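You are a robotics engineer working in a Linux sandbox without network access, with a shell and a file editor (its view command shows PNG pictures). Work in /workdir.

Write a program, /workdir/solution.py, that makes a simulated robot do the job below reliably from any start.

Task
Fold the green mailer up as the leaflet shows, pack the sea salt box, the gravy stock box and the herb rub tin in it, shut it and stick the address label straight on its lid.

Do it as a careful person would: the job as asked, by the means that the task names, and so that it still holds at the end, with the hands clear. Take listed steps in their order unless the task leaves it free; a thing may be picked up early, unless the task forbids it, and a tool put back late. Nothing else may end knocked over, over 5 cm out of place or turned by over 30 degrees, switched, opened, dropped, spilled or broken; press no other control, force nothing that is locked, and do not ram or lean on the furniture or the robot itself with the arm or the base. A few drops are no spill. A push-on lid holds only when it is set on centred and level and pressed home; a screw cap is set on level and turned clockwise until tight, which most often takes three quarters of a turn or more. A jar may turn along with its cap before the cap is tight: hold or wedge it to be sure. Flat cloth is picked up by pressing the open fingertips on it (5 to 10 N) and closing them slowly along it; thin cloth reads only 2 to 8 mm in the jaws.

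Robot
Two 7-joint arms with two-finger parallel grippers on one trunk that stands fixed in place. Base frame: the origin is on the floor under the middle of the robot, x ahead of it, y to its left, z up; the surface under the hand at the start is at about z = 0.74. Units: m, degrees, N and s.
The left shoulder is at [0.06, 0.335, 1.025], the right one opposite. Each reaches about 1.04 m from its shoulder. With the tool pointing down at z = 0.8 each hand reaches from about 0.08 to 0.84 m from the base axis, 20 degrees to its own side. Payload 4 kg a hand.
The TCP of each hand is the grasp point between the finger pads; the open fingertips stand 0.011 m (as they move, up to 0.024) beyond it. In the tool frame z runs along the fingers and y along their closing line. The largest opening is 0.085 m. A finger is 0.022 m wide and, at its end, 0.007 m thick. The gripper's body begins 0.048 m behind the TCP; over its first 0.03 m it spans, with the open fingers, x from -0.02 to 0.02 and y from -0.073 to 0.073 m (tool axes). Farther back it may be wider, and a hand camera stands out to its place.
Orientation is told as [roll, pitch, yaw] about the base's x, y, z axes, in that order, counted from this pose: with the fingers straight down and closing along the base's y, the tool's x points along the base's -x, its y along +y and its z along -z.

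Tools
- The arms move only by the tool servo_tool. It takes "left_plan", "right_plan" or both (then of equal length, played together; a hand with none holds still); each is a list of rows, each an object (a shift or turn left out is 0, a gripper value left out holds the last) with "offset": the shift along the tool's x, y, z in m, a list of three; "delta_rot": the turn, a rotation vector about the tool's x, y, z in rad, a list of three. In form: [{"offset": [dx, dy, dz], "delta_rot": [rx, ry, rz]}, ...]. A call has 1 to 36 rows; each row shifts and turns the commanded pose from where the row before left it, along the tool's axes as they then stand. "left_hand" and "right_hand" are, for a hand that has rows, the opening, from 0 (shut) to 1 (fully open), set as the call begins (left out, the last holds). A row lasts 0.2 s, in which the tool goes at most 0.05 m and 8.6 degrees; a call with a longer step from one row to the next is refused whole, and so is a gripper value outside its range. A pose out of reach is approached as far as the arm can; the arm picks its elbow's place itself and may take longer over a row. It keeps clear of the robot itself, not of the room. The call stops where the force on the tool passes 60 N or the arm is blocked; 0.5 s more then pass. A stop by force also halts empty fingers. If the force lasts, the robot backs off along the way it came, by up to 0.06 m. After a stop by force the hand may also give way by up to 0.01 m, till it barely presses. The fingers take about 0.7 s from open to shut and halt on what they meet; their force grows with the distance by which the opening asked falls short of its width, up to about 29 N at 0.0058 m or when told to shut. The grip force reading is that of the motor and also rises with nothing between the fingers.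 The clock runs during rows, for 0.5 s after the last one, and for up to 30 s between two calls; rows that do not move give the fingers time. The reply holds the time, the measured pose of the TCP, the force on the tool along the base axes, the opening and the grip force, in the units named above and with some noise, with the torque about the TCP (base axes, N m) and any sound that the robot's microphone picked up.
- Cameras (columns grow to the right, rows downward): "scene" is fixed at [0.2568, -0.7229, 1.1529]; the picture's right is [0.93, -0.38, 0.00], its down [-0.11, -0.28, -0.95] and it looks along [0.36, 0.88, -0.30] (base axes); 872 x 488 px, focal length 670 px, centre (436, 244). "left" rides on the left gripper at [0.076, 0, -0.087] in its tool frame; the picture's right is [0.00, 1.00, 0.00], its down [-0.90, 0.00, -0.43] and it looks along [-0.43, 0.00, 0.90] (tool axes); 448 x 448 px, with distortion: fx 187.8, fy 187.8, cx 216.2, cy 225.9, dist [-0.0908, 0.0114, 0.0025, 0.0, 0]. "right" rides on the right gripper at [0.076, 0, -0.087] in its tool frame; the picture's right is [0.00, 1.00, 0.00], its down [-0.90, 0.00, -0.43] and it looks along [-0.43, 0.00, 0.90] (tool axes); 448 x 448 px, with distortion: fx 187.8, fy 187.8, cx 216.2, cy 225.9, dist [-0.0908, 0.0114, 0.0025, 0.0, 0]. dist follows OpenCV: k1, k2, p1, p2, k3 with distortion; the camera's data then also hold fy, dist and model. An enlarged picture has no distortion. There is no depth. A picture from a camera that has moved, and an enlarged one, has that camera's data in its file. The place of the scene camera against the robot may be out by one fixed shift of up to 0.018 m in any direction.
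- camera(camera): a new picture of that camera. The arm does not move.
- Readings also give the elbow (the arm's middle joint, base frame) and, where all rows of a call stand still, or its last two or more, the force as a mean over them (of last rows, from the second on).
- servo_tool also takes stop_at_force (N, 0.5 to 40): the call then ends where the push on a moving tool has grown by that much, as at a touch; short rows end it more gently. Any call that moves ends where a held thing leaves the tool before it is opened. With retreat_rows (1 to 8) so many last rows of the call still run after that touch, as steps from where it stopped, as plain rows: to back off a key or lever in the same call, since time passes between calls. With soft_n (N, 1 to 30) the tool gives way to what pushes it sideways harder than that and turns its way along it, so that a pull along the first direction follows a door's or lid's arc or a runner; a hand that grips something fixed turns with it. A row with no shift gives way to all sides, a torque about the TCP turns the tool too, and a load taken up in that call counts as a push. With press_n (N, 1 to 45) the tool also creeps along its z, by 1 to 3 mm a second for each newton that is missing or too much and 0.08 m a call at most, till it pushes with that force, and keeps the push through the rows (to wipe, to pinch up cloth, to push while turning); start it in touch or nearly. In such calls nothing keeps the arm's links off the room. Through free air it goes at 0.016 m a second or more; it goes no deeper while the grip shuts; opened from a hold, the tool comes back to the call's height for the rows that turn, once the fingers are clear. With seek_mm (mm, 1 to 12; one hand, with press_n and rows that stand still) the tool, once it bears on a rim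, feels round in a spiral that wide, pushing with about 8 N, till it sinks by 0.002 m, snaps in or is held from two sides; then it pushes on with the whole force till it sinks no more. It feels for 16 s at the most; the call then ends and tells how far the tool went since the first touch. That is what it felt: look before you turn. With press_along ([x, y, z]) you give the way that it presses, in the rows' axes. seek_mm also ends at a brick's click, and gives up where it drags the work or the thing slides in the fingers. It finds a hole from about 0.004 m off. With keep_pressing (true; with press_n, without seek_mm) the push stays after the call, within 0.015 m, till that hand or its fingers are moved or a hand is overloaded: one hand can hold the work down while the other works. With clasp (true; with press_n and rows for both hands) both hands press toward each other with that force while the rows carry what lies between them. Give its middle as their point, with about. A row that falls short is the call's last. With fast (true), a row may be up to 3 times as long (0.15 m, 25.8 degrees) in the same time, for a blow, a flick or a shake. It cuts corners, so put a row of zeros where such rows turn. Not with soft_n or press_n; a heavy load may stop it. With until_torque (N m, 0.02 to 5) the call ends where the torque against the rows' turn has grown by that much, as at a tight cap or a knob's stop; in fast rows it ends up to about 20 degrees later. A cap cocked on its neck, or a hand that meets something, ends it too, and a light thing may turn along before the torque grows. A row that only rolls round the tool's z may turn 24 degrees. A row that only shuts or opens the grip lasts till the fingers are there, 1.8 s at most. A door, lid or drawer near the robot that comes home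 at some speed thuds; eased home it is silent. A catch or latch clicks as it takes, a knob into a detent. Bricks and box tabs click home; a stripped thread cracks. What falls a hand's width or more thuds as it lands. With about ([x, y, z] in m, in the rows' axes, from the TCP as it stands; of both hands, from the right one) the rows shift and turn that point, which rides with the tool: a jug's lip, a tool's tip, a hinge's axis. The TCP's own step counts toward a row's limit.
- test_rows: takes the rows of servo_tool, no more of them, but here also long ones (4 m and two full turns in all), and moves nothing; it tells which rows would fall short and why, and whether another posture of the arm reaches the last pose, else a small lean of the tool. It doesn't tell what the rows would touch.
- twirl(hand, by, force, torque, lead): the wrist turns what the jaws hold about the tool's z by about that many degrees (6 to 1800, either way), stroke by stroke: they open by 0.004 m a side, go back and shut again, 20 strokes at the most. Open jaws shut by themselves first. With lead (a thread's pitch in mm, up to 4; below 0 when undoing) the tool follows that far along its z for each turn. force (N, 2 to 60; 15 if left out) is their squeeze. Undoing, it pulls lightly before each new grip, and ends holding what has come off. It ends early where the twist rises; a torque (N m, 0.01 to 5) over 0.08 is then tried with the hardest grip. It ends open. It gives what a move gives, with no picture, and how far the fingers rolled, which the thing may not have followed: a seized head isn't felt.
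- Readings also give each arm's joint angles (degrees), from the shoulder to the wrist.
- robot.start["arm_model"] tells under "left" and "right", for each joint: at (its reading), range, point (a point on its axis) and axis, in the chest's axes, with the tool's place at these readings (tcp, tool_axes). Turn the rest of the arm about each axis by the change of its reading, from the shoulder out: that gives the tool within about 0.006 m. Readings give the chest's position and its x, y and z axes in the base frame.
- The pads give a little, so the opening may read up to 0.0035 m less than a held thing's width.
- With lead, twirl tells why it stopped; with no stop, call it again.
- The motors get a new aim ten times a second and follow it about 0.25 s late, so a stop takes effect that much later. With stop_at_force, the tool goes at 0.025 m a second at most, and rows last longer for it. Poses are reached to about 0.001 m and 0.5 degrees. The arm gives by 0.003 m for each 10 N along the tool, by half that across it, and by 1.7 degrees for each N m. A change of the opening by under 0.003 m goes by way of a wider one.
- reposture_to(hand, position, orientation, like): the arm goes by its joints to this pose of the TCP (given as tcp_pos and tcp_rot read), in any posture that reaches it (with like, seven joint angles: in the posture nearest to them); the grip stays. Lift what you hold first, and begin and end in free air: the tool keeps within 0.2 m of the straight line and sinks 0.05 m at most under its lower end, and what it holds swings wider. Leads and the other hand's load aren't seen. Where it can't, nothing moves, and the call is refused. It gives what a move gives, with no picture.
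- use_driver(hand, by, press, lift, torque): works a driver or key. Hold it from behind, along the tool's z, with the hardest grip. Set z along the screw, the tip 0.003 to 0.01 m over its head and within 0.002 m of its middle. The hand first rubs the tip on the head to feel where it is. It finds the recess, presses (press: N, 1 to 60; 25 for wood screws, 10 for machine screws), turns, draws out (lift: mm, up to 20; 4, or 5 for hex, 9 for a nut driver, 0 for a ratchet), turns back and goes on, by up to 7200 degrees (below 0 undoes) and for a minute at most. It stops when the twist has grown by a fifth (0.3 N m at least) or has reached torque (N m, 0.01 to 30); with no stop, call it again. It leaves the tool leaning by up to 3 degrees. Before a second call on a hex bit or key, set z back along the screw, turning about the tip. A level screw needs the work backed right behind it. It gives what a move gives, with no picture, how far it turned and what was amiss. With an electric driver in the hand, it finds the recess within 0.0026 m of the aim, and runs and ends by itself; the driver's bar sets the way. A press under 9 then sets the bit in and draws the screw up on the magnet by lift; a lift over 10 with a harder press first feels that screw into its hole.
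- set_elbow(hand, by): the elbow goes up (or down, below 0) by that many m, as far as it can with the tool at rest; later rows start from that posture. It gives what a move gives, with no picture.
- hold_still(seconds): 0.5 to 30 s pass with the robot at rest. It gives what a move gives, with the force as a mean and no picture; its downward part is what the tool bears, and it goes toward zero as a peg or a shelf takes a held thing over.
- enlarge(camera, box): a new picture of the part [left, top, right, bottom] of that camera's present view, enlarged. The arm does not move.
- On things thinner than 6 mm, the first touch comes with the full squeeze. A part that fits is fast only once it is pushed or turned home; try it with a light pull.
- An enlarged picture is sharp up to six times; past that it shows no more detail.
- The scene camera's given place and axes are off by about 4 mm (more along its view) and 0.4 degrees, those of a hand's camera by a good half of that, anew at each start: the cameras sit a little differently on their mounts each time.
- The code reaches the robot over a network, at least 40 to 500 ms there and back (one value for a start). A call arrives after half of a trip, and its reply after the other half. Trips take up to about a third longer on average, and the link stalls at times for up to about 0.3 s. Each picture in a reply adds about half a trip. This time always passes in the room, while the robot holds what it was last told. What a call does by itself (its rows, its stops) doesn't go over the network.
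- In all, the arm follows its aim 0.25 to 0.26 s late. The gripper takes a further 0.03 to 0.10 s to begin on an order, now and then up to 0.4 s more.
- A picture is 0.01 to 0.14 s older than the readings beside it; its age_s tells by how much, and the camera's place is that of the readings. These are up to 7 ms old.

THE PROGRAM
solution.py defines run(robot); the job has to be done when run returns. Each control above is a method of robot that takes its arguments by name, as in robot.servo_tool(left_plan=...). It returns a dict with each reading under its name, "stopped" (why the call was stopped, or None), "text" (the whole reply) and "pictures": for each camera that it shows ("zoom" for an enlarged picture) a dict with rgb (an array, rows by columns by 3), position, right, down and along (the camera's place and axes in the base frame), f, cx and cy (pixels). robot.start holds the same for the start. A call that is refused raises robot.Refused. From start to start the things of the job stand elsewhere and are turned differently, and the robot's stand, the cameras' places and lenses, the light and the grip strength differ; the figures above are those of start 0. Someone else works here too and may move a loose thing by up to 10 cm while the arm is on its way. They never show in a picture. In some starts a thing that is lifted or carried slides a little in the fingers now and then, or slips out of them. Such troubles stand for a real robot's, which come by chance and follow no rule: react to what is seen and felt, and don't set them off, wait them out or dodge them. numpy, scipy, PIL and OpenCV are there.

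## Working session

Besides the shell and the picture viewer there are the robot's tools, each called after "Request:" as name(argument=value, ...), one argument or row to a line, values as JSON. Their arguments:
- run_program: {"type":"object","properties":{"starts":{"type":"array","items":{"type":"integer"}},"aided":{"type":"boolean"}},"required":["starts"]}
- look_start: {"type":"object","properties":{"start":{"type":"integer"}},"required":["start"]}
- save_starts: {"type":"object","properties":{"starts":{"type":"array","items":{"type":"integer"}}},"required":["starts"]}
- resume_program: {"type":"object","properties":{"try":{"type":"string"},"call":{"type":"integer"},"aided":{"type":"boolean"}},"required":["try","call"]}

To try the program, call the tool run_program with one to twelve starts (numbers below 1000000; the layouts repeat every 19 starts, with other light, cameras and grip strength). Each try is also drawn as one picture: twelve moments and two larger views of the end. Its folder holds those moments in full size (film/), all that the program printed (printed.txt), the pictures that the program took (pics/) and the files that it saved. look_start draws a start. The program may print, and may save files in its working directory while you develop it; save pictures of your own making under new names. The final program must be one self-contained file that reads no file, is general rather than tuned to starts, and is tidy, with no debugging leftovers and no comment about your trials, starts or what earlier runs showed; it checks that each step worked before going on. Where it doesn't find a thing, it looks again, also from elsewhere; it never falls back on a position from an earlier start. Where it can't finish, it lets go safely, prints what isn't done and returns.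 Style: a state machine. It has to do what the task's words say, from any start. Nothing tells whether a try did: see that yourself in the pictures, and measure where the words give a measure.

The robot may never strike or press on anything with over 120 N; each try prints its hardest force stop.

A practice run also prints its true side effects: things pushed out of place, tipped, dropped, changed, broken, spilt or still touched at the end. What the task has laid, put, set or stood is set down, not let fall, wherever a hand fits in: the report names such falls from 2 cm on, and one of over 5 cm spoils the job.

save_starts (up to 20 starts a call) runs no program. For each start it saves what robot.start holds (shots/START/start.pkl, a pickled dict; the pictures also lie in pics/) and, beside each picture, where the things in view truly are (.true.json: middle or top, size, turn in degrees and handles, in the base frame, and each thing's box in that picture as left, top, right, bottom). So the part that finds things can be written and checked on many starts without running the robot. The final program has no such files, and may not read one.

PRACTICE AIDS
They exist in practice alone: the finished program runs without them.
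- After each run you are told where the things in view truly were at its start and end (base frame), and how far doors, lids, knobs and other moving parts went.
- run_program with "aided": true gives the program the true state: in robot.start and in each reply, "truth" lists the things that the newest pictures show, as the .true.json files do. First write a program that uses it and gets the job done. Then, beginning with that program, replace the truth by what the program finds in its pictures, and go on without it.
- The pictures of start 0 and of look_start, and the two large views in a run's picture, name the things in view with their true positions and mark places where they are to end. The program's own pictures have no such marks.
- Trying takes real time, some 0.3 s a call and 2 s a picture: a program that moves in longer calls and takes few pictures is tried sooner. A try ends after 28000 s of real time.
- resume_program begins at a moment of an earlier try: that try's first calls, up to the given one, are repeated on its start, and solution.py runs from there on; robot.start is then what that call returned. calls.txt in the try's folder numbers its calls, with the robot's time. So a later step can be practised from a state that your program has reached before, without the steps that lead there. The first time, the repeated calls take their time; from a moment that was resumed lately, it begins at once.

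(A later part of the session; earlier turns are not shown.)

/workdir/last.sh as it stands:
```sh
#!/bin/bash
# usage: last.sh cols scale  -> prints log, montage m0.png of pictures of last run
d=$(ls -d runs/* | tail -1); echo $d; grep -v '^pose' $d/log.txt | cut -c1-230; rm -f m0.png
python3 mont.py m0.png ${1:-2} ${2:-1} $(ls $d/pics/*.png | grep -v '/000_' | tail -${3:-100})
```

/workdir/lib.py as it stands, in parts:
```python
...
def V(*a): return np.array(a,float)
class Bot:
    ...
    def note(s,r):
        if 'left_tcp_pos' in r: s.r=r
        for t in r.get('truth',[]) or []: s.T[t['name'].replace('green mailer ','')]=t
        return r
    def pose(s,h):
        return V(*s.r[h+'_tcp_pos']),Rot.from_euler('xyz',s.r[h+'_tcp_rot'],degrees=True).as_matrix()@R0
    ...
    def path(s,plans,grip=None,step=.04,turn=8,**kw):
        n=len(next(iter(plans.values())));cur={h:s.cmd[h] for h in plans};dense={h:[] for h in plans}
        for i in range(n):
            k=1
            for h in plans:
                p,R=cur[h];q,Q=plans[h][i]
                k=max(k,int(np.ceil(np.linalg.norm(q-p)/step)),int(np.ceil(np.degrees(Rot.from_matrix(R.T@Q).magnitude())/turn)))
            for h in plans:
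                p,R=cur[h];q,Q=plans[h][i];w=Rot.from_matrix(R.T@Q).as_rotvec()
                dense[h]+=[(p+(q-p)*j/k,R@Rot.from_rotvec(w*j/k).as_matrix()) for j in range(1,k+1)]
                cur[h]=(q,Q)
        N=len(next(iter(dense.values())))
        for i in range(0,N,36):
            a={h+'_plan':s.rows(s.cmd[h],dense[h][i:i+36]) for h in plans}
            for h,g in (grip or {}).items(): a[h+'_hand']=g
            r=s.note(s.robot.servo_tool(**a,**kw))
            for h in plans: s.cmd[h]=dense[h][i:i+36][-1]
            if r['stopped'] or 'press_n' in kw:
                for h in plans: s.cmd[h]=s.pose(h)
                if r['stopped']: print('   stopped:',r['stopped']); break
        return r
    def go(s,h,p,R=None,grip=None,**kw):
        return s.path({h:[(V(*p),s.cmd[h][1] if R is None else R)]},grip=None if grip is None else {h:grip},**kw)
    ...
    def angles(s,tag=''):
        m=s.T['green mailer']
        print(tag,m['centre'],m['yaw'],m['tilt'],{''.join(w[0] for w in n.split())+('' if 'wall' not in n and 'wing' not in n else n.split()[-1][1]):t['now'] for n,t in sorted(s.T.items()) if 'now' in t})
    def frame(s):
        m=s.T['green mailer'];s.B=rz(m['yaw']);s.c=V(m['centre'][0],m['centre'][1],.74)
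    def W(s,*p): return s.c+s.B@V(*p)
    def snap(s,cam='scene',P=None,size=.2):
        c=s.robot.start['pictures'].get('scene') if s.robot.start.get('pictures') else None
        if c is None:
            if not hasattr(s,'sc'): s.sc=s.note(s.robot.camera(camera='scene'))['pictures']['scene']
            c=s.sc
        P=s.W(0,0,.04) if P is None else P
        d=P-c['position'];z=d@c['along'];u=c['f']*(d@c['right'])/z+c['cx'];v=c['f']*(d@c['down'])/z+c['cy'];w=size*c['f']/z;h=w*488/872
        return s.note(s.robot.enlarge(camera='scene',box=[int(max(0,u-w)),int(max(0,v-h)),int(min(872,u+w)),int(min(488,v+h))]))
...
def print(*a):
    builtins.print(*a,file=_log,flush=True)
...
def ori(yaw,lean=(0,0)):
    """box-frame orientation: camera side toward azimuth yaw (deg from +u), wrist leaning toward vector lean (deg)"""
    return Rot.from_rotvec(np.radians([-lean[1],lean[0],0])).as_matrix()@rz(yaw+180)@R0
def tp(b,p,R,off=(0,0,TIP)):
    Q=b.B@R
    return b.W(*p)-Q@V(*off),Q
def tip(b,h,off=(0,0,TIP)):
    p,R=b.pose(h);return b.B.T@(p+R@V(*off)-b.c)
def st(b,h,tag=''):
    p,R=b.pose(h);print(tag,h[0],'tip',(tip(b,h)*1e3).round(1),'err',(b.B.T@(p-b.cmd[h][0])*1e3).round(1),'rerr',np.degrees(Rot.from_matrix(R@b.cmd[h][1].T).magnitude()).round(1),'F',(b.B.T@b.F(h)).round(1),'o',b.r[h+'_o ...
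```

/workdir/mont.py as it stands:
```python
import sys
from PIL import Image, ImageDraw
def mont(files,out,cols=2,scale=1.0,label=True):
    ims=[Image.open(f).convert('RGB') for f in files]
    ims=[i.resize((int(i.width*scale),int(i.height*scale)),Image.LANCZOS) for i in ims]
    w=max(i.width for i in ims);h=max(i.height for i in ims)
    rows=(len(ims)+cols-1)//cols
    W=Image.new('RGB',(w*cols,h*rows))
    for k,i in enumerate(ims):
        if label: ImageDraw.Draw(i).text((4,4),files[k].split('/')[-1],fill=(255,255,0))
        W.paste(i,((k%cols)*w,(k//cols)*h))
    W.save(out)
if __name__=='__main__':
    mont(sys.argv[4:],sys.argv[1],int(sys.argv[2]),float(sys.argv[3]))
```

```bash
cd /workdir; ./last.sh
```

```text
runs/007_start4
   stopped: stopped in row 1 (left hand): the force on the tool changed by as much as was asked; the commanded pose now lies on the row's line, as far along as the tool got
touch l tip [-69.6  20.5   7.5] err [0. 0. 0.] rerr 0.0 F [ 0.1 -0.3  1.1] o 0.0
press l tip [-69.4  20.7   7.3] err [0.1 0.2 3.8] rerr 0.3 F [-0.7 -1.2  6.6] o 0.0
 r tip [  60.6 -156.8    0. ] err [ 0.7 -1.7  1.5] rerr 0.2 F [-0.3  0.5  0. ] o 0.0002
-0.15 r tip [  59.4 -151.6    1.3] err [-0.6 -1.6  2.3] rerr 0.2 F [-0.6 -0.2  0.2] o 0.0002
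-0.146 r tip [  60.5 -147.6    1.2] err [ 0.6 -1.6  2.2] rerr 0.2 F [ 0.5  0.1 -0.1] o 0.0002
-0.144 r tip [  60.4 -145.6    1.3] err [ 0.5 -1.6  2.3] rerr 0.2 F [0.5 0.6 0.4] o 0.0002
-0.143 r tip [  60.6 -144.     0.9] err [ 0.6 -1.   1.9] rerr 0.2 F [-0.1 -0.5 -0.4] o 0.0002
-0.142 r tip [  60.7 -142.6    1. ] err [ 0.8 -0.6  2. ] rerr 0.2 F [-0.5  1.1  0.1] o 0.0002
-0.141 r tip [  61.4 -141.7    2. ] err [ 1.4 -0.6  3. ] rerr 0.2 F [ 1.1 -1.7  0.7] o 0.0002
 [0.52, 0.013, 0.741] -87.0 0 {'bwa': 0.0, 'fwa': 0.2, 'lbe': 0.0, 'lfe': 0.0, 'liwa': -0.0, 'llwi': 0.0, 'lowa': 0.0, 'lwto': -0.0, 'rbe': 0.0, 'rfe': -0.0, 'riwa': 0.0, 'rlwi': 0.0, 'rowa': 0.0, 'rwto': 0.0}
2 r tip [  59.7 -142.     4.5] err [-0.2 -0.5  3. ] rerr 0.2 F [-0.3 -0.3 -0.2] o 0.0002
0.3
4 r tip [  60.3 -142.8    5.6] err [ 0.4 -1.5  1.6] rerr 0.2 F [-0.5  0.6 -0.3] o 0.0002
0.3
8 r tip [  59.5 -142.3   11.2] err [-0.4 -1.5  2.2] rerr 0.2 F [-0.5  0.2 -0.1] o 0.0002
0.2
12 r tip [  60.7 -141.2   15.8] err [ 0.7 -1.3  1.9] rerr 0.2 F [-0.1  0.9  0.8] o 0.0002
0.2
16 r tip [  60.6 -140.3   21.7] err [ 0.6 -1.6  3. ] rerr 0.2 F [ 0.1  0.1 -0.1] o 0.0002
0.2
22 r tip [  60.2 -137.5   28.4] err [ 0.2 -1.2  2.6] rerr 0.2 F [-0.2 -0.3  0.7] o 0.0002
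0.2
30 r tip [  60.5 -132.1   37.4] err [ 0.5 -0.2  2.7] rerr 0.2 F [-0.1  0.   0.4] o 0.0002
0.2
 [0.52, 0.013, 0.741] -87.0 0 {'bwa': 0.0, 'fwa': 0.2, 'lbe': 0.0, 'lfe': 0.0, 'liwa': -0.0, 'llwi': 0.0, 'lowa': 0.0, 'lwto': -0.0, 'rbe': 0.0, 'rfe': -0.0, 'riwa': 0.0, 'rlwi': 0.0, 'rowa': -0.0, 'rwto': 0.0}
 l tip [-69.4  20.9   7.3] err [0.1 0.4 3.8] rerr 0.3 F [ 0.2 -0.1  6.4] o 0.0
```

View /workdir/m0.png

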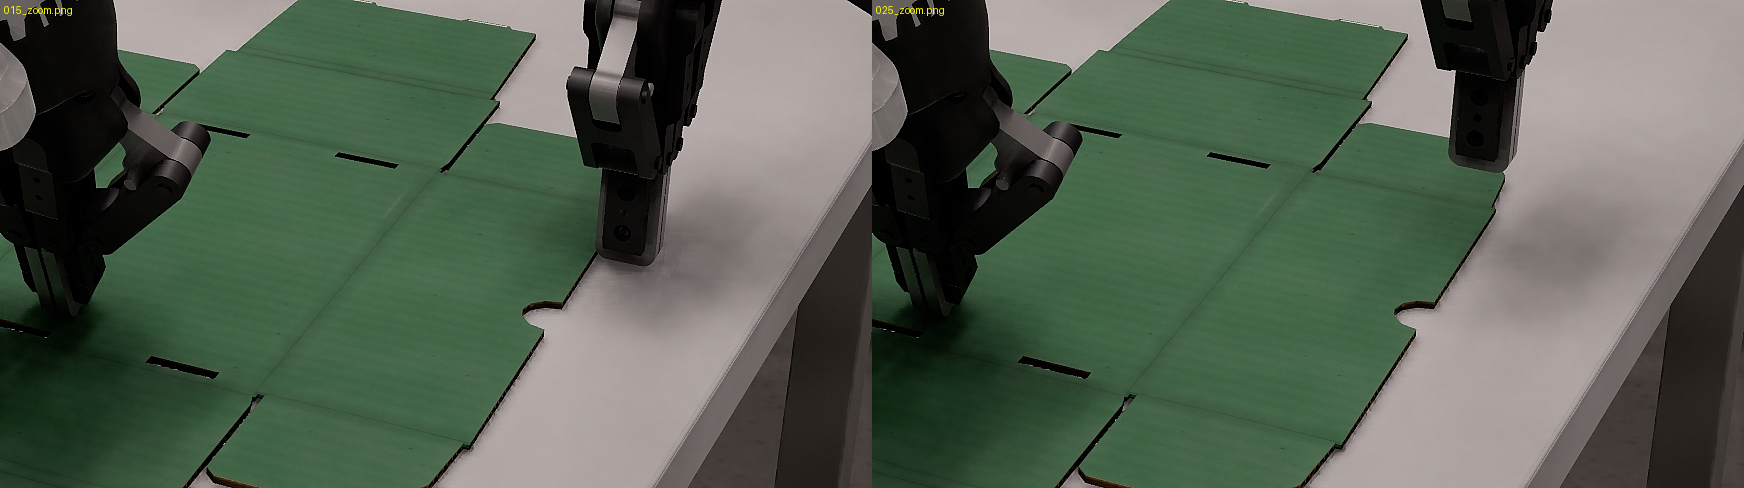

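```bash
cd /workdir; cat > solution.py <<'E'
import sys,os
sys.path.insert(0,'/workdir')
from lib import *
def run(robot):
    b=Bot(robot); b.frame()
    RL=ori(180,(-25,0));RR=ori(-90);O=(0,0,.011)
    b.path({'left':[tp(b,(-.07,.02,.05),RL,O)],'right':[tp(b,(.04,-.15,.03),RR)]},grip={'left':1,'right':0})
    b.go('left',*tp(b,(-.07,.02,.015),RL,O));b.go('left',*tp(b,(-.07,.02,-.01),RL,O),stop_at_force=4);st(b,'left','touch')
    b.go('left',b.cmd['left'][0]-[0,0,.008]);st(b,'left','press')
    b.go('right',*tp(b,(.04,-.15,.008),RR));b.go('right',*tp(b,(.04,-.15,-.005),RR),step=.003,stop_at_force=3);st(b,'right')
    for v in (-.15,-.146,-.144,-.142,-.141,-.140):
        b.go('right',*tp(b,(.04,v,-.001),RR),step=.002);st(b,'right',v)
    b.snap(P=b.W(0,-.08,.03),size=.15);b.angles()
    for a in (2,4,8,12,16,22,30):
        r=.070;A=np.radians(a)
        b.go('right',*tp(b,(.04,-.059-.011-r*np.cos(A),-.001+r*np.sin(A)),RR),step=.002);st(b,'right',a);print(b.T['front wall']['now'])
    b.snap(P=b.W(0,-.08,.03),size=.15);b.angles();st(b,'left')
E
```

```text
(no output)
```

Request:
run_program(
  starts=[4],
  aided=true,
)

```text
start 4: the program ran to its end; ended at 23 s after 21 calls; force stops 0; side effects: kit box is still touched; kit box back is still touched; picture: runs/008_start4/film.png
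truly, at the start (base frame, m): green mailer middle [0.52, 0.013, 0.741], turned -88.0 degrees; sea salt box middle [0.458, 0.334, 0.749], turned -66.0 degrees; green mailer inside top [0.524, 0.013, 0.743], turned -88.0 degrees; gravy stock box middle [0.584, 0.317, 0.748], turned -162.0 degrees; herb rub tin middle [0.677, 0.42, 0.749], turned -176.0 degrees; address label middle [0.627, -0.317, 0.815], turned -104.0 degrees; green mailer right wall top middle [0.527, -0.162, 0.741], turned to 0.0 degrees (shut 90.0, open 0.0); green mailer right outer wall middle [0.526, -0.122, 0.741], turned to -0.0 degrees (shut 90.0, open 0.0); green mailer right inner wall middle [0.529, -0.201, 0.741], turned to 0.0 degrees (shut 90.0, open 0.0); green mailer right front ear middle [0.431, -0.112, 0.741], turned to -0.0 degrees (shut 90.0, open 0.0); green mailer right back ear middle [0.619, -0.104, 0.741], turned to 0.0 degrees (shut 90.0, open 0.0); label feeder middle [0.663, -0.326, 0.777], turned -104.0 degrees; green mailer front wall middle [0.425, 0.009, 0.741], turned to -0.0 degrees (shut 90.0, open 0.0); green mailer back wall middle [0.616, 0.017, 0.741], turned to -0.0 degrees (shut 90.0, open 0.0); green mailer right lid wing middle [0.714, -0.093, 0.741], turned to 0.0 degrees (shut 90.0, open 0.0); green mailer left inner wall middle [0.511, 0.227, 0.741], turned to 0.0 degrees (shut 90.0, open 0.0)
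truly, at the end (base frame, m): green mailer middle [0.523, 0.013, 0.741], turned -87.0 degrees; sea salt box middle [0.458, 0.334, 0.749], turned -66.0 degrees; green mailer inside top [0.527, 0.013, 0.743], turned -87.0 degrees; gravy stock box middle [0.584, 0.317, 0.748], turned -162.0 degrees; herb rub tin middle [0.677, 0.42, 0.749], turned -176.0 degrees; address label middle [0.627, -0.317, 0.815], turned -104.0 degrees; green mailer left outer wall middle [0.516, 0.148, 0.741], turned to 0.0 degrees (shut 90.0, open 0.0); green mailer front wall middle [0.428, 0.008, 0.742], turned to 0.5 degrees (shut 90.0, open 0.0); green mailer left back ear middle [0.611, 0.14, 0.742], turned to 0.0 degrees (shut 90.0, open 0.0); green mailer left wall top middle [0.514, 0.188, 0.741], turned to 0.0 degrees (shut 90.0, open 0.0); green mailer back wall middle [0.619, 0.018, 0.741], turned to -0.0 degrees (shut 90.0, open 0.0); green mailer right front ear middle [0.436, -0.113, 0.742], turned to 0.0 degrees (shut 90.0, open 0.0); green mailer left front ear middle [0.423, 0.129, 0.742], turned to 0.0 degrees (shut 90.0, open 0.0); green mailer left inner wall middle [0.511, 0.227, 0.741], turned to -0.0 degrees (shut 90.0, open 0.0); green mailer right outer wall middle [0.531, -0.122, 0.742], turned to 0.0 degrees (shut 90.0, open 0.0); green mailer left lid wing middle [0.706, 0.138, 0.742], turned to 0.0 degrees (shut 90.0, open 0.0)
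truly, parts that move: green mailer right wall top turns from 90 (shut) to 0 (open) degrees: 0 at the start, 0 to 0 on the way, 0 at the end; green mailer right outer wall turns from 90 (shut) to 0 (open) degrees: -0 at the start, -0 to -0 on the way, 0 at the end; green mailer right inner wall turns from 90 (shut) to 0 (open) degrees: 0 at the start, 0 to 0 on the way, 0 at the end; green mailer right front ear turns from 90 (shut) to 0 (open) degrees: -0 at the start, -0 to -0 on the way, 0 at the end; green mailer right back ear turns from 90 (shut) to 0 (open) degrees: 0 at the start, 0 to 0 on the way, 0 at the end; green mailer front wall turns from 90 (shut) to 0 (open) degrees: -0 at the start, -0 to 0.6 on the way, 0.5 at the end; green mailer back wall turns from 90 (shut) to 0 (open) degrees: -0 at the start, -0 to -0 on the way, -0 at the end; green mailer right lid wing turns from 90 (shut) to 0 (open) degrees: 0 at the start, 0 to 0 on the way, 0 at the end
```

```bash
cd /workdir; ./last.sh
```

```text
runs/008_start4
   stopped: stopped in row 1 (left hand): the force on the tool changed by as much as was asked; the commanded pose now lies on the row's line, as far along as the tool got
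touch l tip [-64.6  21.   -4.4] err [0. 0. 0.] rerr 0.0 F [-0.7  0.5  0.3] o 0.0851
press l tip [-64.4  21.   -4.8] err [ 0.1 -0.   7.5] rerr 0.2 F [-0.4 -2.5 13.5] o 0.0856
   stopped: stopped in row 5 (right hand): the force on the tool changed by as much as was asked; the commanded pose now lies on the row's line, as far along as the tool got
 r tip [  40.3 -151.4   -0.1] err [0. 0. 0.] rerr 0.0 F [ 0.5 -0.   0.7] o 0.0001
-0.15 r tip [  39.3 -149.6   -0.2] err [-0.6  0.4  0.8] rerr 0.2 F [ 1.4 -1.   2.2] o 0.0001
-0.146 r tip [  39.1 -146.2   -0.2] err [-0.8 -0.2  0.8] rerr 0.3 F [-1.2 -1.   3.6] o 0.0001
-0.144 r tip [  39.5 -144.6   -0.1] err [-0.4 -0.6  0.9] rerr 0.3 F [-1.2 -2.   2.9] o 0.0001
-0.142 r tip [  39.3 -142.7    0. ] err [-0.7 -0.7  1. ] rerr 0.2 F [ 0.1 -2.   3.6] o 0.0001
-0.141 r tip [  40.9 -139.9   -0.2] err [0.9 1.1 0.8] rerr 0.2 F [ 0.3 -0.8  1.7] o 0.0001
-0.14 r tip [  40.3 -139.     0. ] err [0.4 1.  1. ] rerr 0.3 F [ 1.2 -1.9 -0.4] o 0.0001
 [0.523, 0.013, 0.741] -87.0 0 {'bwa': -0.0, 'fwa': 0.0, 'lbe': 0.0, 'lfe': 0.0, 'liwa': -0.0, 'llwi': 0.0, 'lowa': 0.0, 'lwto': 0.0, 'l': -0.0, 'rbe': 0.0, 'rfe': 0.0, 'riwa': 0.0, 'rlwi': 0.0, 'rowa': 0.0, 'rwto': 0.0}
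2 r tip [  40.1 -138.9    2. ] err [0.2 1.1 0.6] rerr 0.4 F [-0.1  0.   0.5] o 0.0001
0.5
4 r tip [  39.7 -138.9    3.5] err [-0.1  0.9 -0.4] rerr 0.3 F [-0.2  0.9 -0.5] o 0.0001
0.6
8 r tip [  39.1 -139.3    8.9] err [-0.7  0.1  0.2] rerr 0.3 F [-0.7 -0.1 -0.2] o 0.0001
0.6
12 r tip [  40.1 -138.7   12.8] err [ 0.2 -0.2 -0.8] rerr 0.2 F [ 0.2 -0.3  0.7] o 0.0001
0.6
16 r tip [  40.4 -137.2   18.7] err [0.5 0.1 0.4] rerr 0.3 F [-0.2 -0.1 -0.2] o 0.0001
0.6
22 r tip [  40.1 -134.3   25.5] err [0.2 0.5 0.3] rerr 0.3 F [-0.5 -0.1  0.5] o 0.0001
0.6
30 r tip [  39.8 -129.3   34.8] err [-0.1  1.4  0.8] rerr 0.2 F [-0.4  0.   0.1] o 0.0001
0.5
 [0.523, 0.013, 0.741] -87.0 0 {'bwa': -0.0, 'fwa': 0.5, 'lbe': 0.0, 'lfe': 0.0, 'liwa': -0.0, 'llwi': 0.0, 'lowa': 0.0, 'lwto': 0.0, 'l': -0.0, 'rbe': 0.0, 'rfe': 0.0, 'riwa': 0.0, 'rlwi': 0.0, 'rowa': 0.0, 'rwto': 0.0}
 l tip [-64.6  21.   -4.5] err [0.  0.  7.9] rerr 0.0 F [-0.2  0.1  1.1] o 0.0851
```

```bash
cd /workdir
cat >> lib.py <<'E'
def hold(b,h,n,d=(0,0,-1)):
    p,R=b.cmd[h]
    return b.path({h:[(p,R)]*3},press_n=n,press_along=(R.T@b.B@V(*d)).tolist(),keep_pressing=True)
E
python3 - <<'E'
s=open('solution.py').read()
s=s.replace("b.go('left',b.cmd['left'][0]-[0,0,.008])","hold(b,'left',25)")
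s=s.replace("""    b.snap(P=b.W(0,-.08,.03),size=.15);b.angles()
    for""","""    b.angles()
    for""")
open('solution.py','w').write(s)
E
```

```text
(no output)
```

Request:
run_program(
  starts=[4],
  aided=true,
)

```text
start 4: the program ran to its end; ended at 23 s after 20 calls; force stops 0; side effects: kit box is still touched; kit box back is still touched; picture: runs/009_start4/film.png
truly, at the start (base frame, m): green mailer middle [0.52, 0.013, 0.741], turned -88.0 degrees; sea salt box middle [0.458, 0.334, 0.749], turned -66.0 degrees; green mailer inside top [0.524, 0.013, 0.743], turned -88.0 degrees; gravy stock box middle [0.584, 0.317, 0.748], turned -162.0 degrees; herb rub tin middle [0.677, 0.42, 0.749], turned -176.0 degrees; address label middle [0.627, -0.317, 0.815], turned -104.0 degrees; green mailer right wall top middle [0.527, -0.162, 0.741], turned to 0.0 degrees (shut 90.0, open 0.0); green mailer right outer wall middle [0.526, -0.122, 0.741], turned to -0.0 degrees (shut 90.0, open 0.0); green mailer right inner wall middle [0.529, -0.201, 0.741], turned to 0.0 degrees (shut 90.0, open 0.0); green mailer right front ear middle [0.431, -0.112, 0.741], turned to -0.0 degrees (shut 90.0, open 0.0); green mailer right back ear middle [0.619, -0.104, 0.741], turned to 0.0 degrees (shut 90.0, open 0.0); label feeder middle [0.663, -0.326, 0.777], turned -104.0 degrees; green mailer front wall middle [0.425, 0.009, 0.741], turned to -0.0 degrees (shut 90.0, open 0.0); green mailer back wall middle [0.616, 0.017, 0.741], turned to -0.0 degrees (shut 90.0, open 0.0); green mailer right lid wing middle [0.714, -0.093, 0.741], turned to 0.0 degrees (shut 90.0, open 0.0); green mailer left inner wall middle [0.511, 0.227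, 0.741], turned to 0.0 degrees (shut 90.0, open 0.0)
truly, at the end (base frame, m): green mailer middle [0.521, 0.012, 0.741], turned -87.0 degrees; sea salt box middle [0.458, 0.334, 0.749], turned -66.0 degrees; green mailer inside top [0.525, 0.013, 0.743], turned -87.0 degrees; gravy stock box middle [0.584, 0.317, 0.748], turned -162.0 degrees; herb rub tin middle [0.677, 0.42, 0.749], turned -176.0 degrees; address label middle [0.627, -0.317, 0.815], turned -104.0 degrees; green mailer left outer wall middle [0.515, 0.147, 0.741], turned to 0.0 degrees (shut 90.0, open 0.0); green mailer front wall middle [0.426, 0.008, 0.742], turned to 0.4 degrees (shut 90.0, open 0.0); green mailer left back ear middle [0.609, 0.138, 0.741], turned to 0.0 degrees (shut 90.0, open 0.0); green mailer left wall top middle [0.513, 0.187, 0.742], turned to -0.0 degrees (shut 90.0, open 0.0); green mailer back wall middle [0.617, 0.017, 0.741], turned to 0.0 degrees (shut 90.0, open 0.0); green mailer right front ear middle [0.433, -0.113, 0.742], turned to -0.0 degrees (shut 90.0, open 0.0); green mailer left front ear middle [0.421, 0.129, 0.742], turned to 0.0 degrees (shut 90.0, open 0.0); green mailer left inner wall middle [0.511, 0.226, 0.742], turned to -0.0 degrees (shut 90.0, open 0.0); green mailer left lid wing middle [0.705, 0.136, 0.742], turned to 0.0 degrees (shut 90.0, open 0.0); green mailer right outer wall middle [0.528, -0.122, 0.742], turned to 0.0 degrees (shut 90.0, open 0.0)
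truly, parts that move: green mailer right wall top turns from 90 (shut) to 0 (open) degrees: 0 at the start, 0 to 0 on the way, 0 at the end; green mailer right outer wall turns from 90 (shut) to 0 (open) degrees: -0 at the start, -0 to -0 on the way, 0 at the end; green mailer right inner wall turns from 90 (shut) to 0 (open) degrees: 0 at the start, 0 to 0 on the way, 0 at the end; green mailer right front ear turns from 90 (shut) to 0 (open) degrees: -0 at the start, -0 to -0 on the way, -0 at the end; green mailer right back ear turns from 90 (shut) to 0 (open) degrees: 0 at the start, 0 to 0 on the way, 0 at the end; green mailer front wall turns from 90 (shut) to 0 (open) degrees: -0 at the start, -0 to 5.1 on the way, 0.4 at the end; green mailer back wall turns from 90 (shut) to 0 (open) degrees: -0 at the start, -0 to -0 on the way, 0 at the end; green mailer right lid wing turns from 90 (shut) to 0 (open) degrees: 0 at the start, 0 to 0 on the way, 0 at the end
```

```bash
cd /workdir; ./last.sh
```

```text
runs/009_start4
   stopped: stopped in row 1 (left hand): the force on the tool changed by as much as was asked; the commanded pose now lies on the row's line, as far along as the tool got
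touch l tip [-64.1  21.1  -4.5] err [0. 0. 0.] rerr 0.0 F [-1.5  0.5  0.5] o 0.0851
press l tip [-63.8  21.1  -5. ] err [0. 0. 0.] rerr 0.0 F [-3.6 -6.6 23.9] o 0.0855
   stopped: stopped in row 5 (right hand): the force on the tool changed by as much as was asked; the commanded pose now lies on the row's line, as far along as the tool got
 r tip [  40.5 -151.8    0.1] err [0. 0. 0.] rerr 0.0 F [ 0.1  0.1 -0.2] o 0.0001
-0.15 r tip [  38.2 -150.3    0. ] err [-1.7 -0.2  1. ] rerr 0.2 F [ 1.  -2.4  5. ] o 0.0001
-0.146 r tip [  37.8 -146.4   -0.2] err [-2.2 -0.3  0.8] rerr 0.3 F [ 0.7 -2.   3.8] o 0.0001
-0.144 r tip [  37.7 -143.6   -0.2] err [-2.3  0.5  0.8] rerr 0.3 F [-0.9 -1.6  2.4] o 0.0001
-0.142 r tip [  38.3 -142.6   -0.2] err [-1.6 -0.4  0.8] rerr 0.3 F [-0.  -1.2  3.8] o 0.0001
-0.141 r tip [  38.4 -142.5   -0.2] err [-1.5 -1.3  0.8] rerr 0.4 F [-1.6 -3.9  5.3] o 0.0001
-0.14 r tip [  38.5 -142.3   -0.1] err [-1.4 -2.   0.9] rerr 0.7 F [-0.7 -5.8  4.3] o 0.0001
 [0.52, 0.013, 0.741] -88.0 0 {'bwa': 0.0, 'fwa': 0.0, 'lbe': 0.0, 'lfe': 0.0, 'liwa': -0.0, 'llwi': 0.0, 'lowa': 0.0, 'lwto': -0.0, 'l': -0.0, 'rbe': 0.0, 'rfe': -0.0, 'riwa': 0.0, 'rlwi': 0.0, 'rowa': 0.0, 'rwto': 0.0}
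2 r tip [  39.4 -141.2    0.7] err [-0.6 -0.9 -0.7] rerr 0.7 F [-0.8 -4.  -1.4] o 0.0001
0.7
4 r tip [  39.3 -141.1    3.2] err [-0.7 -1.  -0.7] rerr 0.6 F [-0.8 -2.6 -0.2] o 0.0001
2.5
8 r tip [  39.3 -141.     6.6] err [-0.7 -1.4 -2.1] rerr 0.5 F [ 0.5 -3.7 -1. ] o 0.0001
5.1
12 r tip [  38.7 -138.2   13.9] err [-1.3  0.4  0.3] rerr 0.3 F [ 0.1  0.2 -0.1] o 0.0001
0.4
16 r tip [  39.4 -137.2   18.1] err [-0.6  0.1 -0.2] rerr 0.2 F [0.1 0.4 0.2] o 0.0001
0.4
22 r tip [  38.9 -134.6   25.1] err [-1.1  0.4 -0.1] rerr 0.2 F [-0.  -0.1  0.7] o 0.0001
0.4
30 r tip [  39.7 -130.5   34.7] err [-0.2  0.3  0.7] rerr 0.2 F [0.  0.4 0.4] o 0.0001
0.4
 [0.521, 0.012, 0.741] -87.0 0 {'bwa': 0.0, 'fwa': 0.4, 'lbe': 0.0, 'lfe': 0.0, 'liwa': -0.0, 'llwi': 0.0, 'lowa': 0.0, 'lwto': -0.0, 'l': -0.0, 'rbe': 0.0, 'rfe': -0.0, 'riwa': 0.0, 'rlwi': 0.0, 'rowa': 0.0, 'rwto': 0.0}
 l tip [-63.4  22.1  -5. ] err [0.4 1.  0. ] rerr 0.3 F [-2.6 -3.7 24.5] o 0.0855
```

```bash
cd /workdir; cat > solution.py <<'E'
import sys,os
sys.path.insert(0,'/workdir')
from lib import *
def run(robot):
    b=Bot(robot); b.frame()
    RL=ori(180,(-20,15));O=(0,0,.011)
    RL=ori(180,(-25,0))
    RR=ori(0,(0,-4))
    s=1 if RR[1,1]<0 else -1
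    F=(0,s*.0425,.011)   # inner tip edge of the finger on the -v side
    b.path({'left':[tp(b,(0,.1,.05),RL,O)],'right':[tp(b,(.03,-.14,.03),RR,F)]},grip={'left':1,'right':1})
    b.go('left',*tp(b,(0,.1,.015),RL,O));b.go('left',*tp(b,(0,.1,-.01),RL,O),stop_at_force=4)
    hold(b,'left',25);st(b,'left','press')
    def s_(t): print(t,(tip(b,'right',F)*1e3).round(1),(b.B.T@b.F('right')).round(1),b.r['right_opening'],b.T['front wall']['now'],b.T['green mailer']['centre'])
    b.go('right',*tp(b,(.03,-.14,.008),RR,F));b.go('right',*tp(b,(.03,-.14,-.005),RR,F),step=.003,stop_at_force=3);s_('touch')
    z=tip(b,'right',F)[2]-.0012
    b.go('right',*tp(b,(.03,-.14,z),RR,F));s_('down')
    for v in (-.134,-.132,-.130,-.128):
        b.go('right',*tp(b,(.03,v,z),RR,F),step=.002);s_(v)
    for a in (4,8,12,16,22,30):
        r=.069;A=np.radians(a)
        b.go('right',*tp(b,(.03,-.059-r*np.cos(A),z+r*np.sin(A)),RR,F),step=.004);s_(a)
    b.snap(P=b.W(0,-.08,.03),size=.15);b.angles();st(b,'left')
E
```

```text
(no output)
```

Request:
run_program(
  starts=[4],
  aided=true,
)

```text
start 4: the program ran to its end; ended at 21 s after 18 calls; force stops 0; side effects: kit box is still touched; kit box front is still touched; kit box lid is still touched; picture: runs/010_start4/film.png
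truly, at the start (base frame, m): green mailer middle [0.52, 0.013, 0.741], turned -88.0 degrees; sea salt box middle [0.458, 0.334, 0.749], turned -66.0 degrees; green mailer inside top [0.524, 0.013, 0.743], turned -88.0 degrees; gravy stock box middle [0.584, 0.317, 0.748], turned -162.0 degrees; herb rub tin middle [0.677, 0.42, 0.749], turned -176.0 degrees; address label middle [0.627, -0.317, 0.815], turned -104.0 degrees; green mailer right wall top middle [0.527, -0.162, 0.741], turned to 0.0 degrees (shut 90.0, open 0.0); green mailer right outer wall middle [0.526, -0.122, 0.741], turned to -0.0 degrees (shut 90.0, open 0.0); green mailer right inner wall middle [0.529, -0.201, 0.741], turned to 0.0 degrees (shut 90.0, open 0.0); green mailer right front ear middle [0.431, -0.112, 0.741], turned to -0.0 degrees (shut 90.0, open 0.0); green mailer right back ear middle [0.619, -0.104, 0.741], turned to 0.0 degrees (shut 90.0, open 0.0); label feeder middle [0.663, -0.326, 0.777], turned -104.0 degrees; green mailer front wall middle [0.425, 0.009, 0.741], turned to -0.0 degrees (shut 90.0, open 0.0); green mailer back wall middle [0.616, 0.017, 0.741], turned to -0.0 degrees (shut 90.0, open 0.0); green mailer right lid wing middle [0.714, -0.093, 0.741], turned to 0.0 degrees (shut 90.0, open 0.0); green mailer left inner wall middle [0.511, 0.227, 0.741], turned to 0.0 degrees (shut 90.0, open 0.0)
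truly, at the end (base frame, m): green mailer middle [0.524, 0.012, 0.749], turned -87.0 degrees; sea salt box middle [0.458, 0.334, 0.749], turned -66.0 degrees; green mailer inside top [0.528, 0.012, 0.75], turned -87.0 degrees; gravy stock box middle [0.584, 0.317, 0.748], turned -162.0 degrees; herb rub tin middle [0.677, 0.42, 0.749], turned -176.0 degrees; address label middle [0.627, -0.317, 0.815], turned -104.0 degrees; green mailer back wall middle [0.619, 0.016, 0.741], turned to 7.1 degrees (shut 90.0, open 0.0); green mailer front wall middle [0.431, 0.008, 0.765], turned to 7.0 degrees (shut 90.0, open 0.0); green mailer lid middle [0.713, 0.021, 0.741], turned to -0.0 degrees (shut 90.0, open 0.0); green mailer right front ear middle [0.437, -0.113, 0.765], turned to -0.0 degrees (shut 90.0, open 0.0); green mailer left back ear middle [0.612, 0.138, 0.742], turned to 0.1 degrees (shut 90.0, open 0.0); green mailer right back ear middle [0.623, -0.105, 0.741], turned to 0.1 degrees (shut 90.0, open 0.0); green mailer right outer wall middle [0.53, -0.123, 0.749], turned to 1.1 degrees (shut 90.0, open 0.0); green mailer left lid wing middle [0.708, 0.135, 0.742], turned to 0.1 degrees (shut 90.0, open 0.0); green mailer right lid wing middle [0.718, -0.094, 0.742], turned to 0.1 degrees (shut 90.0, open 0.0); green mailer left front ear middle [0.426, 0.129, 0.765], turned to -0.0 degrees (shut 90.0, open 0.0)
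truly, parts that move: green mailer right wall top turns from 90 (shut) to 0 (open) degrees: 0 at the start, 0 to 0 on the way, 0 at the end; green mailer right outer wall turns from 90 (shut) to 0 (open) degrees: -0 at the start, -0 to 1.1 on the way, 1.1 at the end; green mailer right inner wall turns from 90 (shut) to 0 (open) degrees: 0 at the start, 0 to 0 on the way, 0 at the end; green mailer right front ear turns from 90 (shut) to 0 (open) degrees: -0 at the start, -0 to -0 on the way, -0 at the end; green mailer right back ear turns from 90 (shut) to 0 (open) degrees: 0 at the start, 0 to 0.1 on the way, 0.1 at the end; green mailer front wall turns from 90 (shut) to 0 (open) degrees: -0 at the start, -0 to 7 on the way, 7 at the end; green mailer back wall turns from 90 (shut) to 0 (open) degrees: -0 at the start, -0 to 7.1 on the way, 7.1 at the end; green mailer right lid wing turns from 90 (shut) to 0 (open) degrees: 0 at the start, 0 to 0.1 on the way, 0.1 at the end
```

```bash
cd /workdir; ./last.sh
```

```text
runs/010_start4
   stopped: stopped in row 1 (left hand): the force on the tool changed by as much as was asked; the commanded pose now lies on the row's line, as far along as the tool got
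press l tip [  7.3 100.9  -5.2] err [0. 0. 0.] rerr 0.0 F [-5.  -7.4 21.8] o 0.0858
   stopped: stopped in row 5 (right hand): the force on the tool changed by as much as was asked; the commanded pose now lies on the row's line, as far along as the tool got
touch [  29.9 -141.8    0.1] [-0.3 -0.5  1. ] 0.085 -0.0 [0.52, 0.013, 0.742]
down [  29.  -140.2    0. ] [ 1.  -1.1  2.1] 0.085 -0.0 [0.52, 0.013, 0.742]
-0.134 [  28.9 -133.4    0.2] [-1.4 -1.7  1.6] 0.085 -0.0 [0.52, 0.013, 0.742]
-0.132 [  29.7 -131.9    0.1] [-1.5 -0.6  2.2] 0.085 -0.0 [0.52, 0.013, 0.742]
-0.13 [  29.7 -131.1    0.3] [-0.9 -3.   2.7] 0.085 -0.0 [0.52, 0.013, 0.741]
-0.128 [  29.8 -130.9    0.2] [ 0.4 -5.8  2.4] 0.085 -0.0 [0.52, 0.013, 0.741]
4 [  30.7 -129.7    2.5] [ 0.7 -4.3  0.2] 0.085 1.0 [0.521, 0.012, 0.742]
8 [  30.7 -129.1    8.2] [-0.  -6.3 -0.2] 0.0857 2.2 [0.521, 0.012, 0.743]
12 [  30.5 -128.9   12.1] [ 1.4 -5.3  0.5] 0.0854 2.7 [0.522, 0.012, 0.744]
16 [  30.7 -128.4   16.9] [ 2.2 -6.7 -0.4] 0.0857 3.5 [0.522, 0.012, 0.745]
22 [  30.5 -127.6   24.6] [ 1.1 -7.8  0.6] 0.0857 4.9 [0.522, 0.012, 0.747]
30 [  30.6 -124.    32.6] [ 1.3 -9.8  1.3] 0.0857 7.0 [0.524, 0.012, 0.749]
 [0.524, 0.012, 0.749] -87.0 7 {'bwa': 7.1, 'fwa': 7.0, 'lbe': 0.1, 'lfe': -0.0, 'liwa': 0.0, 'llwi': 0.1, 'l': -0.0, 'rbe': 0.1, 'rfe': -0.0, 'riwa': 0.0, 'rlwi': 0.1, 'rowa': 1.1, 'rwto': 0.0}
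 l tip [  8.1 103.8  -4.9] err [0.7 2.8 0.3] rerr 0.3 F [-2.4 -1.8 23.7] o 0.0861
```

```bash
cd /workdir
cat > solution.py <<'E'
import sys,os
sys.path.insert(0,'/workdir')
from lib import *
def run(robot):
    b=Bot(robot); b.frame()
    RL=ori(180,(-25,0))
    RR=ori(0,(0,-4))
    s=1 if RR[1,1]<0 else -1
    F=(0,s*.0425,.011)   # inner tip edge of the finger on the -v side
    O=(0,0,.011)
    b.path({'left':[tp(b,(-.08,.0,.05),RL,O)],'right':[tp(b,(.04,-.14,.03),RR,F)]},grip={'left':1,'right':1})
    def press(v):
        b.go('left',*tp(b,(-.08,v,.015),RL,O));b.go('left',*tp(b,(-.08,v,-.01),RL,O),stop_at_force=4)
        hold(b,'left',25)
    press(0)
    def s_(t): print(t,(tip(b,'right',F)*1e3).round(1),(b.B.T@b.F('right')).round(1),b.r['right_opening'],b.T['front wall']['now'],b.T['green mailer']['centre'],b.T['green mailer']['tilt'])
    b.go('right',*tp(b,(.04,-.14,.008),RR,F));b.go('right',*tp(b,(.04,-.14,-.005),RR,F),step=.003,stop_at_force=3);s_('touch')
    z=tip(b,'right',F)[2]-.0012
    b.go('right',*tp(b,(.04,-.14,z),RR,F))
    b.go('right',*tp(b,(.04,-.128,z),RR,F),step=.003);s_('push')
    def at(a,r=None):
        A=np.radians(a)
        if r is None: r=np.interp(a,[0,30,50,90],[.069,.070,.073,.073])
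        if a<=90: return tp(b,(.04,-.059-r*np.cos(A)-.0015*np.sin(A),z+r*np.sin(A)-np.interp(a,[20,60],[0,.01])),RR,F)
        return tp(b,(.04,-.059-.063*np.cos(A)-.0015*np.sin(A),.0015+.063*np.sin(A)+.0015*np.cos(A-np.pi)),RR,F)
    def arc(a0,a1,r=None):
        b.path({'right':[at(a,r) for a in np.linspace(a0,a1,int(abs(a1-a0)/5)+2)]});b.note(robot.hold_still(seconds=1));s_(a1)
    arc(0,15);arc(15,30);arc(30,45);arc(45,20,.08);arc(20,70,.075);arc(70,30,.08);arc(30,90,.075);arc(90,30,.08)
    b.snap(P=b.W(0,-.04,.03),size=.2)
    b.go('left',b.cmd['left'][0]+[0,0,.015]);b.go('left',*tp(b,(-.08,.04,.02),RL),grip=0)
    b.go('left',*tp(b,(-.08,.045,0),RL),stop_at_force=4);hold(b,'left',25)
    for a in (110,130,150):
        arc(30,a,.075);b.snap(P=b.W(0,-.04,.03),size=.2);arc(a,30,.08)
    b.note(robot.hold_still(seconds=20));s_('later')
E
```

```text
(no output)
```

Request:
run_program(
  starts=[4],
  aided=true,
)

```text
start 4: the program ran to its end; ended at 108 s after 45 calls; force stops 0; side effects: kit box is still touched; picture: runs/011_start4/film.png
truly, at the start (base frame, m): green mailer middle [0.52, 0.013, 0.741], turned -88.0 degrees; sea salt box middle [0.458, 0.334, 0.749], turned -66.0 degrees; green mailer inside top [0.524, 0.013, 0.743], turned -88.0 degrees; gravy stock box middle [0.584, 0.317, 0.748], turned -162.0 degrees; herb rub tin middle [0.677, 0.42, 0.749], turned -176.0 degrees; address label middle [0.627, -0.317, 0.815], turned -104.0 degrees; green mailer right wall top middle [0.527, -0.162, 0.741], turned to 0.0 degrees (shut 90.0, open 0.0); green mailer right outer wall middle [0.526, -0.122, 0.741], turned to -0.0 degrees (shut 90.0, open 0.0); green mailer right inner wall middle [0.529, -0.201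, 0.741], turned to 0.0 degrees (shut 90.0, open 0.0); green mailer right front ear middle [0.431, -0.112, 0.741], turned to -0.0 degrees (shut 90.0, open 0.0); green mailer right back ear middle [0.619, -0.104, 0.741], turned to 0.0 degrees (shut 90.0, open 0.0); label feeder middle [0.663, -0.326, 0.777], turned -104.0 degrees; green mailer front wall middle [0.425, 0.009, 0.741], turned to -0.0 degrees (shut 90.0, open 0.0); green mailer back wall middle [0.616, 0.017, 0.741], turned to -0.0 degrees (shut 90.0, open 0.0); green mailer right lid wing middle [0.714, -0.093, 0.741], turned to 0.0 degrees (shut 90.0, open 0.0); green mailer left inner wall middle [0.511, 0.227, 0.741], turned to 0.0 degrees (shut 90.0, open 0.0)
truly, at the end (base frame, m): green mailer middle [0.529, 0.011, 0.741], turned -88.0 degrees; sea salt box middle [0.458, 0.334, 0.749], turned -66.0 degrees; green mailer inside top [0.533, 0.011, 0.743], turned -88.0 degrees; gravy stock box middle [0.584, 0.317, 0.748], turned -162.0 degrees; herb rub tin middle [0.677, 0.42, 0.749], turned -176.0 degrees; address label middle [0.627, -0.317, 0.815], turned -104.0 degrees; green mailer left outer wall middle [0.525, 0.146, 0.742], turned to 0.0 degrees (shut 90.0, open 0.0); green mailer left back ear middle [0.619, 0.135, 0.742], turned to 0.1 degrees (shut 90.0, open 0.0); green mailer left wall top middle [0.524, 0.186, 0.742], turned to -0.0 degrees (shut 90.0, open 0.0); green mailer front wall middle [0.433, 0.008, 0.742], turned to 0.0 degrees (shut 90.0, open 0.0); green mailer back wall middle [0.624, 0.014, 0.741], turned to 0.0 degrees (shut 90.0, open 0.0); green mailer left inner wall middle [0.522, 0.225, 0.742], turned to -0.0 degrees (shut 90.0, open 0.0); green mailer left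 front ear middle [0.431, 0.13, 0.742], turned to 0.0 degrees (shut 90.0, open 0.0); green mailer right front ear middle [0.438, -0.113, 0.742], turned to 0.0 degrees (shut 90.0, open 0.0); green mailer left lid wing middle [0.715, 0.131, 0.742], turned to 0.1 degrees (shut 90.0, open 0.0); green mailer lid middle [0.718, 0.016, 0.742], turned to -0.0 degrees (shut 90.0, open 0.0)
truly, parts that move: green mailer right wall top turns from 90 (shut) to 0 (open) degrees: 0 at the start, 0 to 0 on the way, -0 at the end; green mailer right outer wall turns from 90 (shut) to 0 (open) degrees: -0 at the start, -0 to -0 on the way, -0 at the end; green mailer right inner wall turns from 90 (shut) to 0 (open) degrees: 0 at the start, 0 to 0 on the way, 0 at the end; green mailer right front ear turns from 90 (shut) to 0 (open) degrees: -0 at the start, -0 to -0 on the way, 0 at the end; green mailer right back ear turns from 90 (shut) to 0 (open) degrees: 0 at the start, 0 to 0 on the way, 0 at the end; green mailer front wall turns from 90 (shut) to 0 (open) degrees: -0 at the start, -0 to -0 on the way, 0 at the end; green mailer back wall turns from 90 (shut) to 0 (open) degrees: -0 at the start, -0 to -0 on the way, 0 at the end; green mailer right lid wing turns from 90 (shut) to 0 (open) degrees: 0 at the start, 0 to 0 on the way, 0 at the end
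```

```bash
cd /workdir; ./last.sh 2 .7
```

```text
runs/011_start4
   stopped: stopped in row 1 (left hand): the force on the tool changed by as much as was asked; the commanded pose now lies on the row's line, as far along as the tool got
   stopped: stopped in row 5 (right hand): the force on the tool changed by as much as was asked; the commanded pose now lies on the row's line, as far along as the tool got
touch [  39.5 -140.2    0.2] [-0.  -0.5 -0.2] 0.085 0.0 [0.52, 0.013, 0.741] 0
push [  39.8 -131.    -0.1] [-0.3 -4.6  4.9] 0.0858 0.0 [0.52, 0.013, 0.741] 0
15 [  40.8 -126.4   17.6] [-0.3  0.2 -0.5] 0.0852 0.0 [0.521, 0.013, 0.741] 0
30 [  40.7 -119.9   32.1] [0.3 0.6 0.2] 0.0852 0.0 [0.521, 0.012, 0.741] 0
45 [  40.9 -112.2   44.2] [-0.2  0.9 -0.5] 0.0852 0.0 [0.521, 0.012, 0.741] 0
20 [  39.9 -134.9   27.9] [ 0.   0.3 -0.5] 0.0852 0.0 [0.521, 0.012, 0.741] 0
70 [  40.9 -100.6   51.5] [-0.1  0.1  0. ] 0.0852 0.0 [0.521, 0.012, 0.741] 0
30 [  40.5 -143.1   29.5] [-0.1  0.5  0.5] 0.0852 0.0 [0.521, 0.012, 0.741] 0
90 [ 43.3 -98.   52.3] [ 0.4 -0.3  0.4] 0.0852 0.0 [0.521, 0.012, 0.741] 0
30 [  42.5 -166.6   24.7] [-0.3  0.4  0.2] 0.0852 0.0 [0.521, 0.012, 0.741] 0
   stopped: stopped in row 1 (left hand): the force on the tool changed by as much as was asked; the commanded pose now lies on the row's line, as far along as the tool got
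110 [ 43.7 -92.6  51.4] [-0.6 -0.3 -0.1] 0.0852 0.0 [0.528, 0.012, 0.741] 0
30 [  41.7 -184.7   27.3] [-0.2  0.1  0.3] 0.0852 0.0 [0.528, 0.011, 0.741] 0
130 [ 44.4 -90.2  49.9] [ 0.4 -0.   0.3] 0.0852 0.0 [0.528, 0.011, 0.741] 0
30 [  41.2 -199.5   36.5] [0.4 0.9 0. ] 0.0852 0.0 [0.528, 0.011, 0.741] 0
150 [ 45.9 -89.   48.1] [ 0.4 -1.2 -1.2] 0.0852 0.0 [0.528, 0.011, 0.741] 0
30 [  40.  -212.4   51.1] [-0.4 -0.6 -0.9] 0.0852 0.0 [0.528, 0.011, 0.741] 0
later [  40.  -212.4   51.1] [-0.2  0.3  0.3] 0.0852 0.0 [0.529, 0.011, 0.741] 0
```

View /workdir/m0.png

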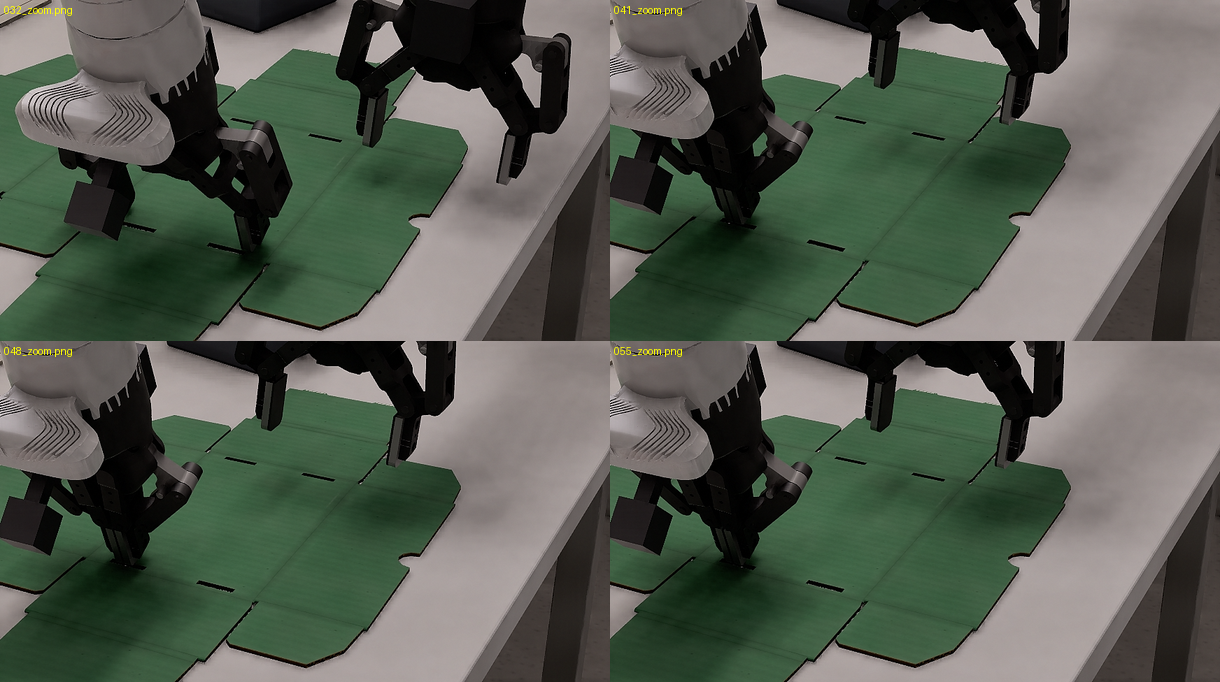

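```bash
cd /workdir; python3 - <<'E'
s=open('lib.py').read()
s=s.replace("""            for h in plans: s.cmd[h]=dense[h][i:i+36][-1]
""","""            for h in plans: s.cmd[h]=dense[h][i:i+36][-1]
            extra=[l for l in r['text'].split('\\n') if not l.startswith(('clock','left_','right_','chest','left joints allow','right joints allow','truth')) and l!=r['stopped']]
            if extra: print('   >>',' | '.join(extra)[:600])
""").replace("print('   stopped:',r['stopped']); break","print('   stopped:',r['stopped'][:95]) if 'as much as was asked' not in r['stopped'] else 0; break")
open('lib.py','w').write(s)
E
sed -i 's/cut -c1-230/cut -c1-600/' last.sh
cat > solution.py <<'E'
import sys,os
sys.path.insert(0,'/workdir')
from lib import *
def run(robot):
    b=Bot(robot); b.frame()
    for RL,RR,g in ((ori(180,(-25,0)),ori(0,(0,-4)),1),(ori(180,(-25,0)),ori(0,(25,0)),0),(ori(180),ori(0),0),(ori(180,(-45,0)),ori(0,(0,0)),0)):
        b.cmd={h:b.pose(h) for h in b.cmd}
        b.path({'left':[tp(b,(-.08,.0,.1),RL)],'right':[tp(b,(.15,0,.1),RR)]},grip={'left':g,'right':g})
        rows=b.rows(b.cmd['right'],[tp(b,(u,0,.1),RR) for u in np.arange(.14,-.065,-.01)])
        print(robot.test_rows(right_plan=rows)['text'])
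        b.go('right',*tp(b,(-.055,0,.1),RR),step=.01);st(b,'right');st(b,'left');print(b.r['left_joint angles'],b.r['right_joint angles'])
        b.note(robot.camera(camera='scene'))
E
```

```text
(no output)
```

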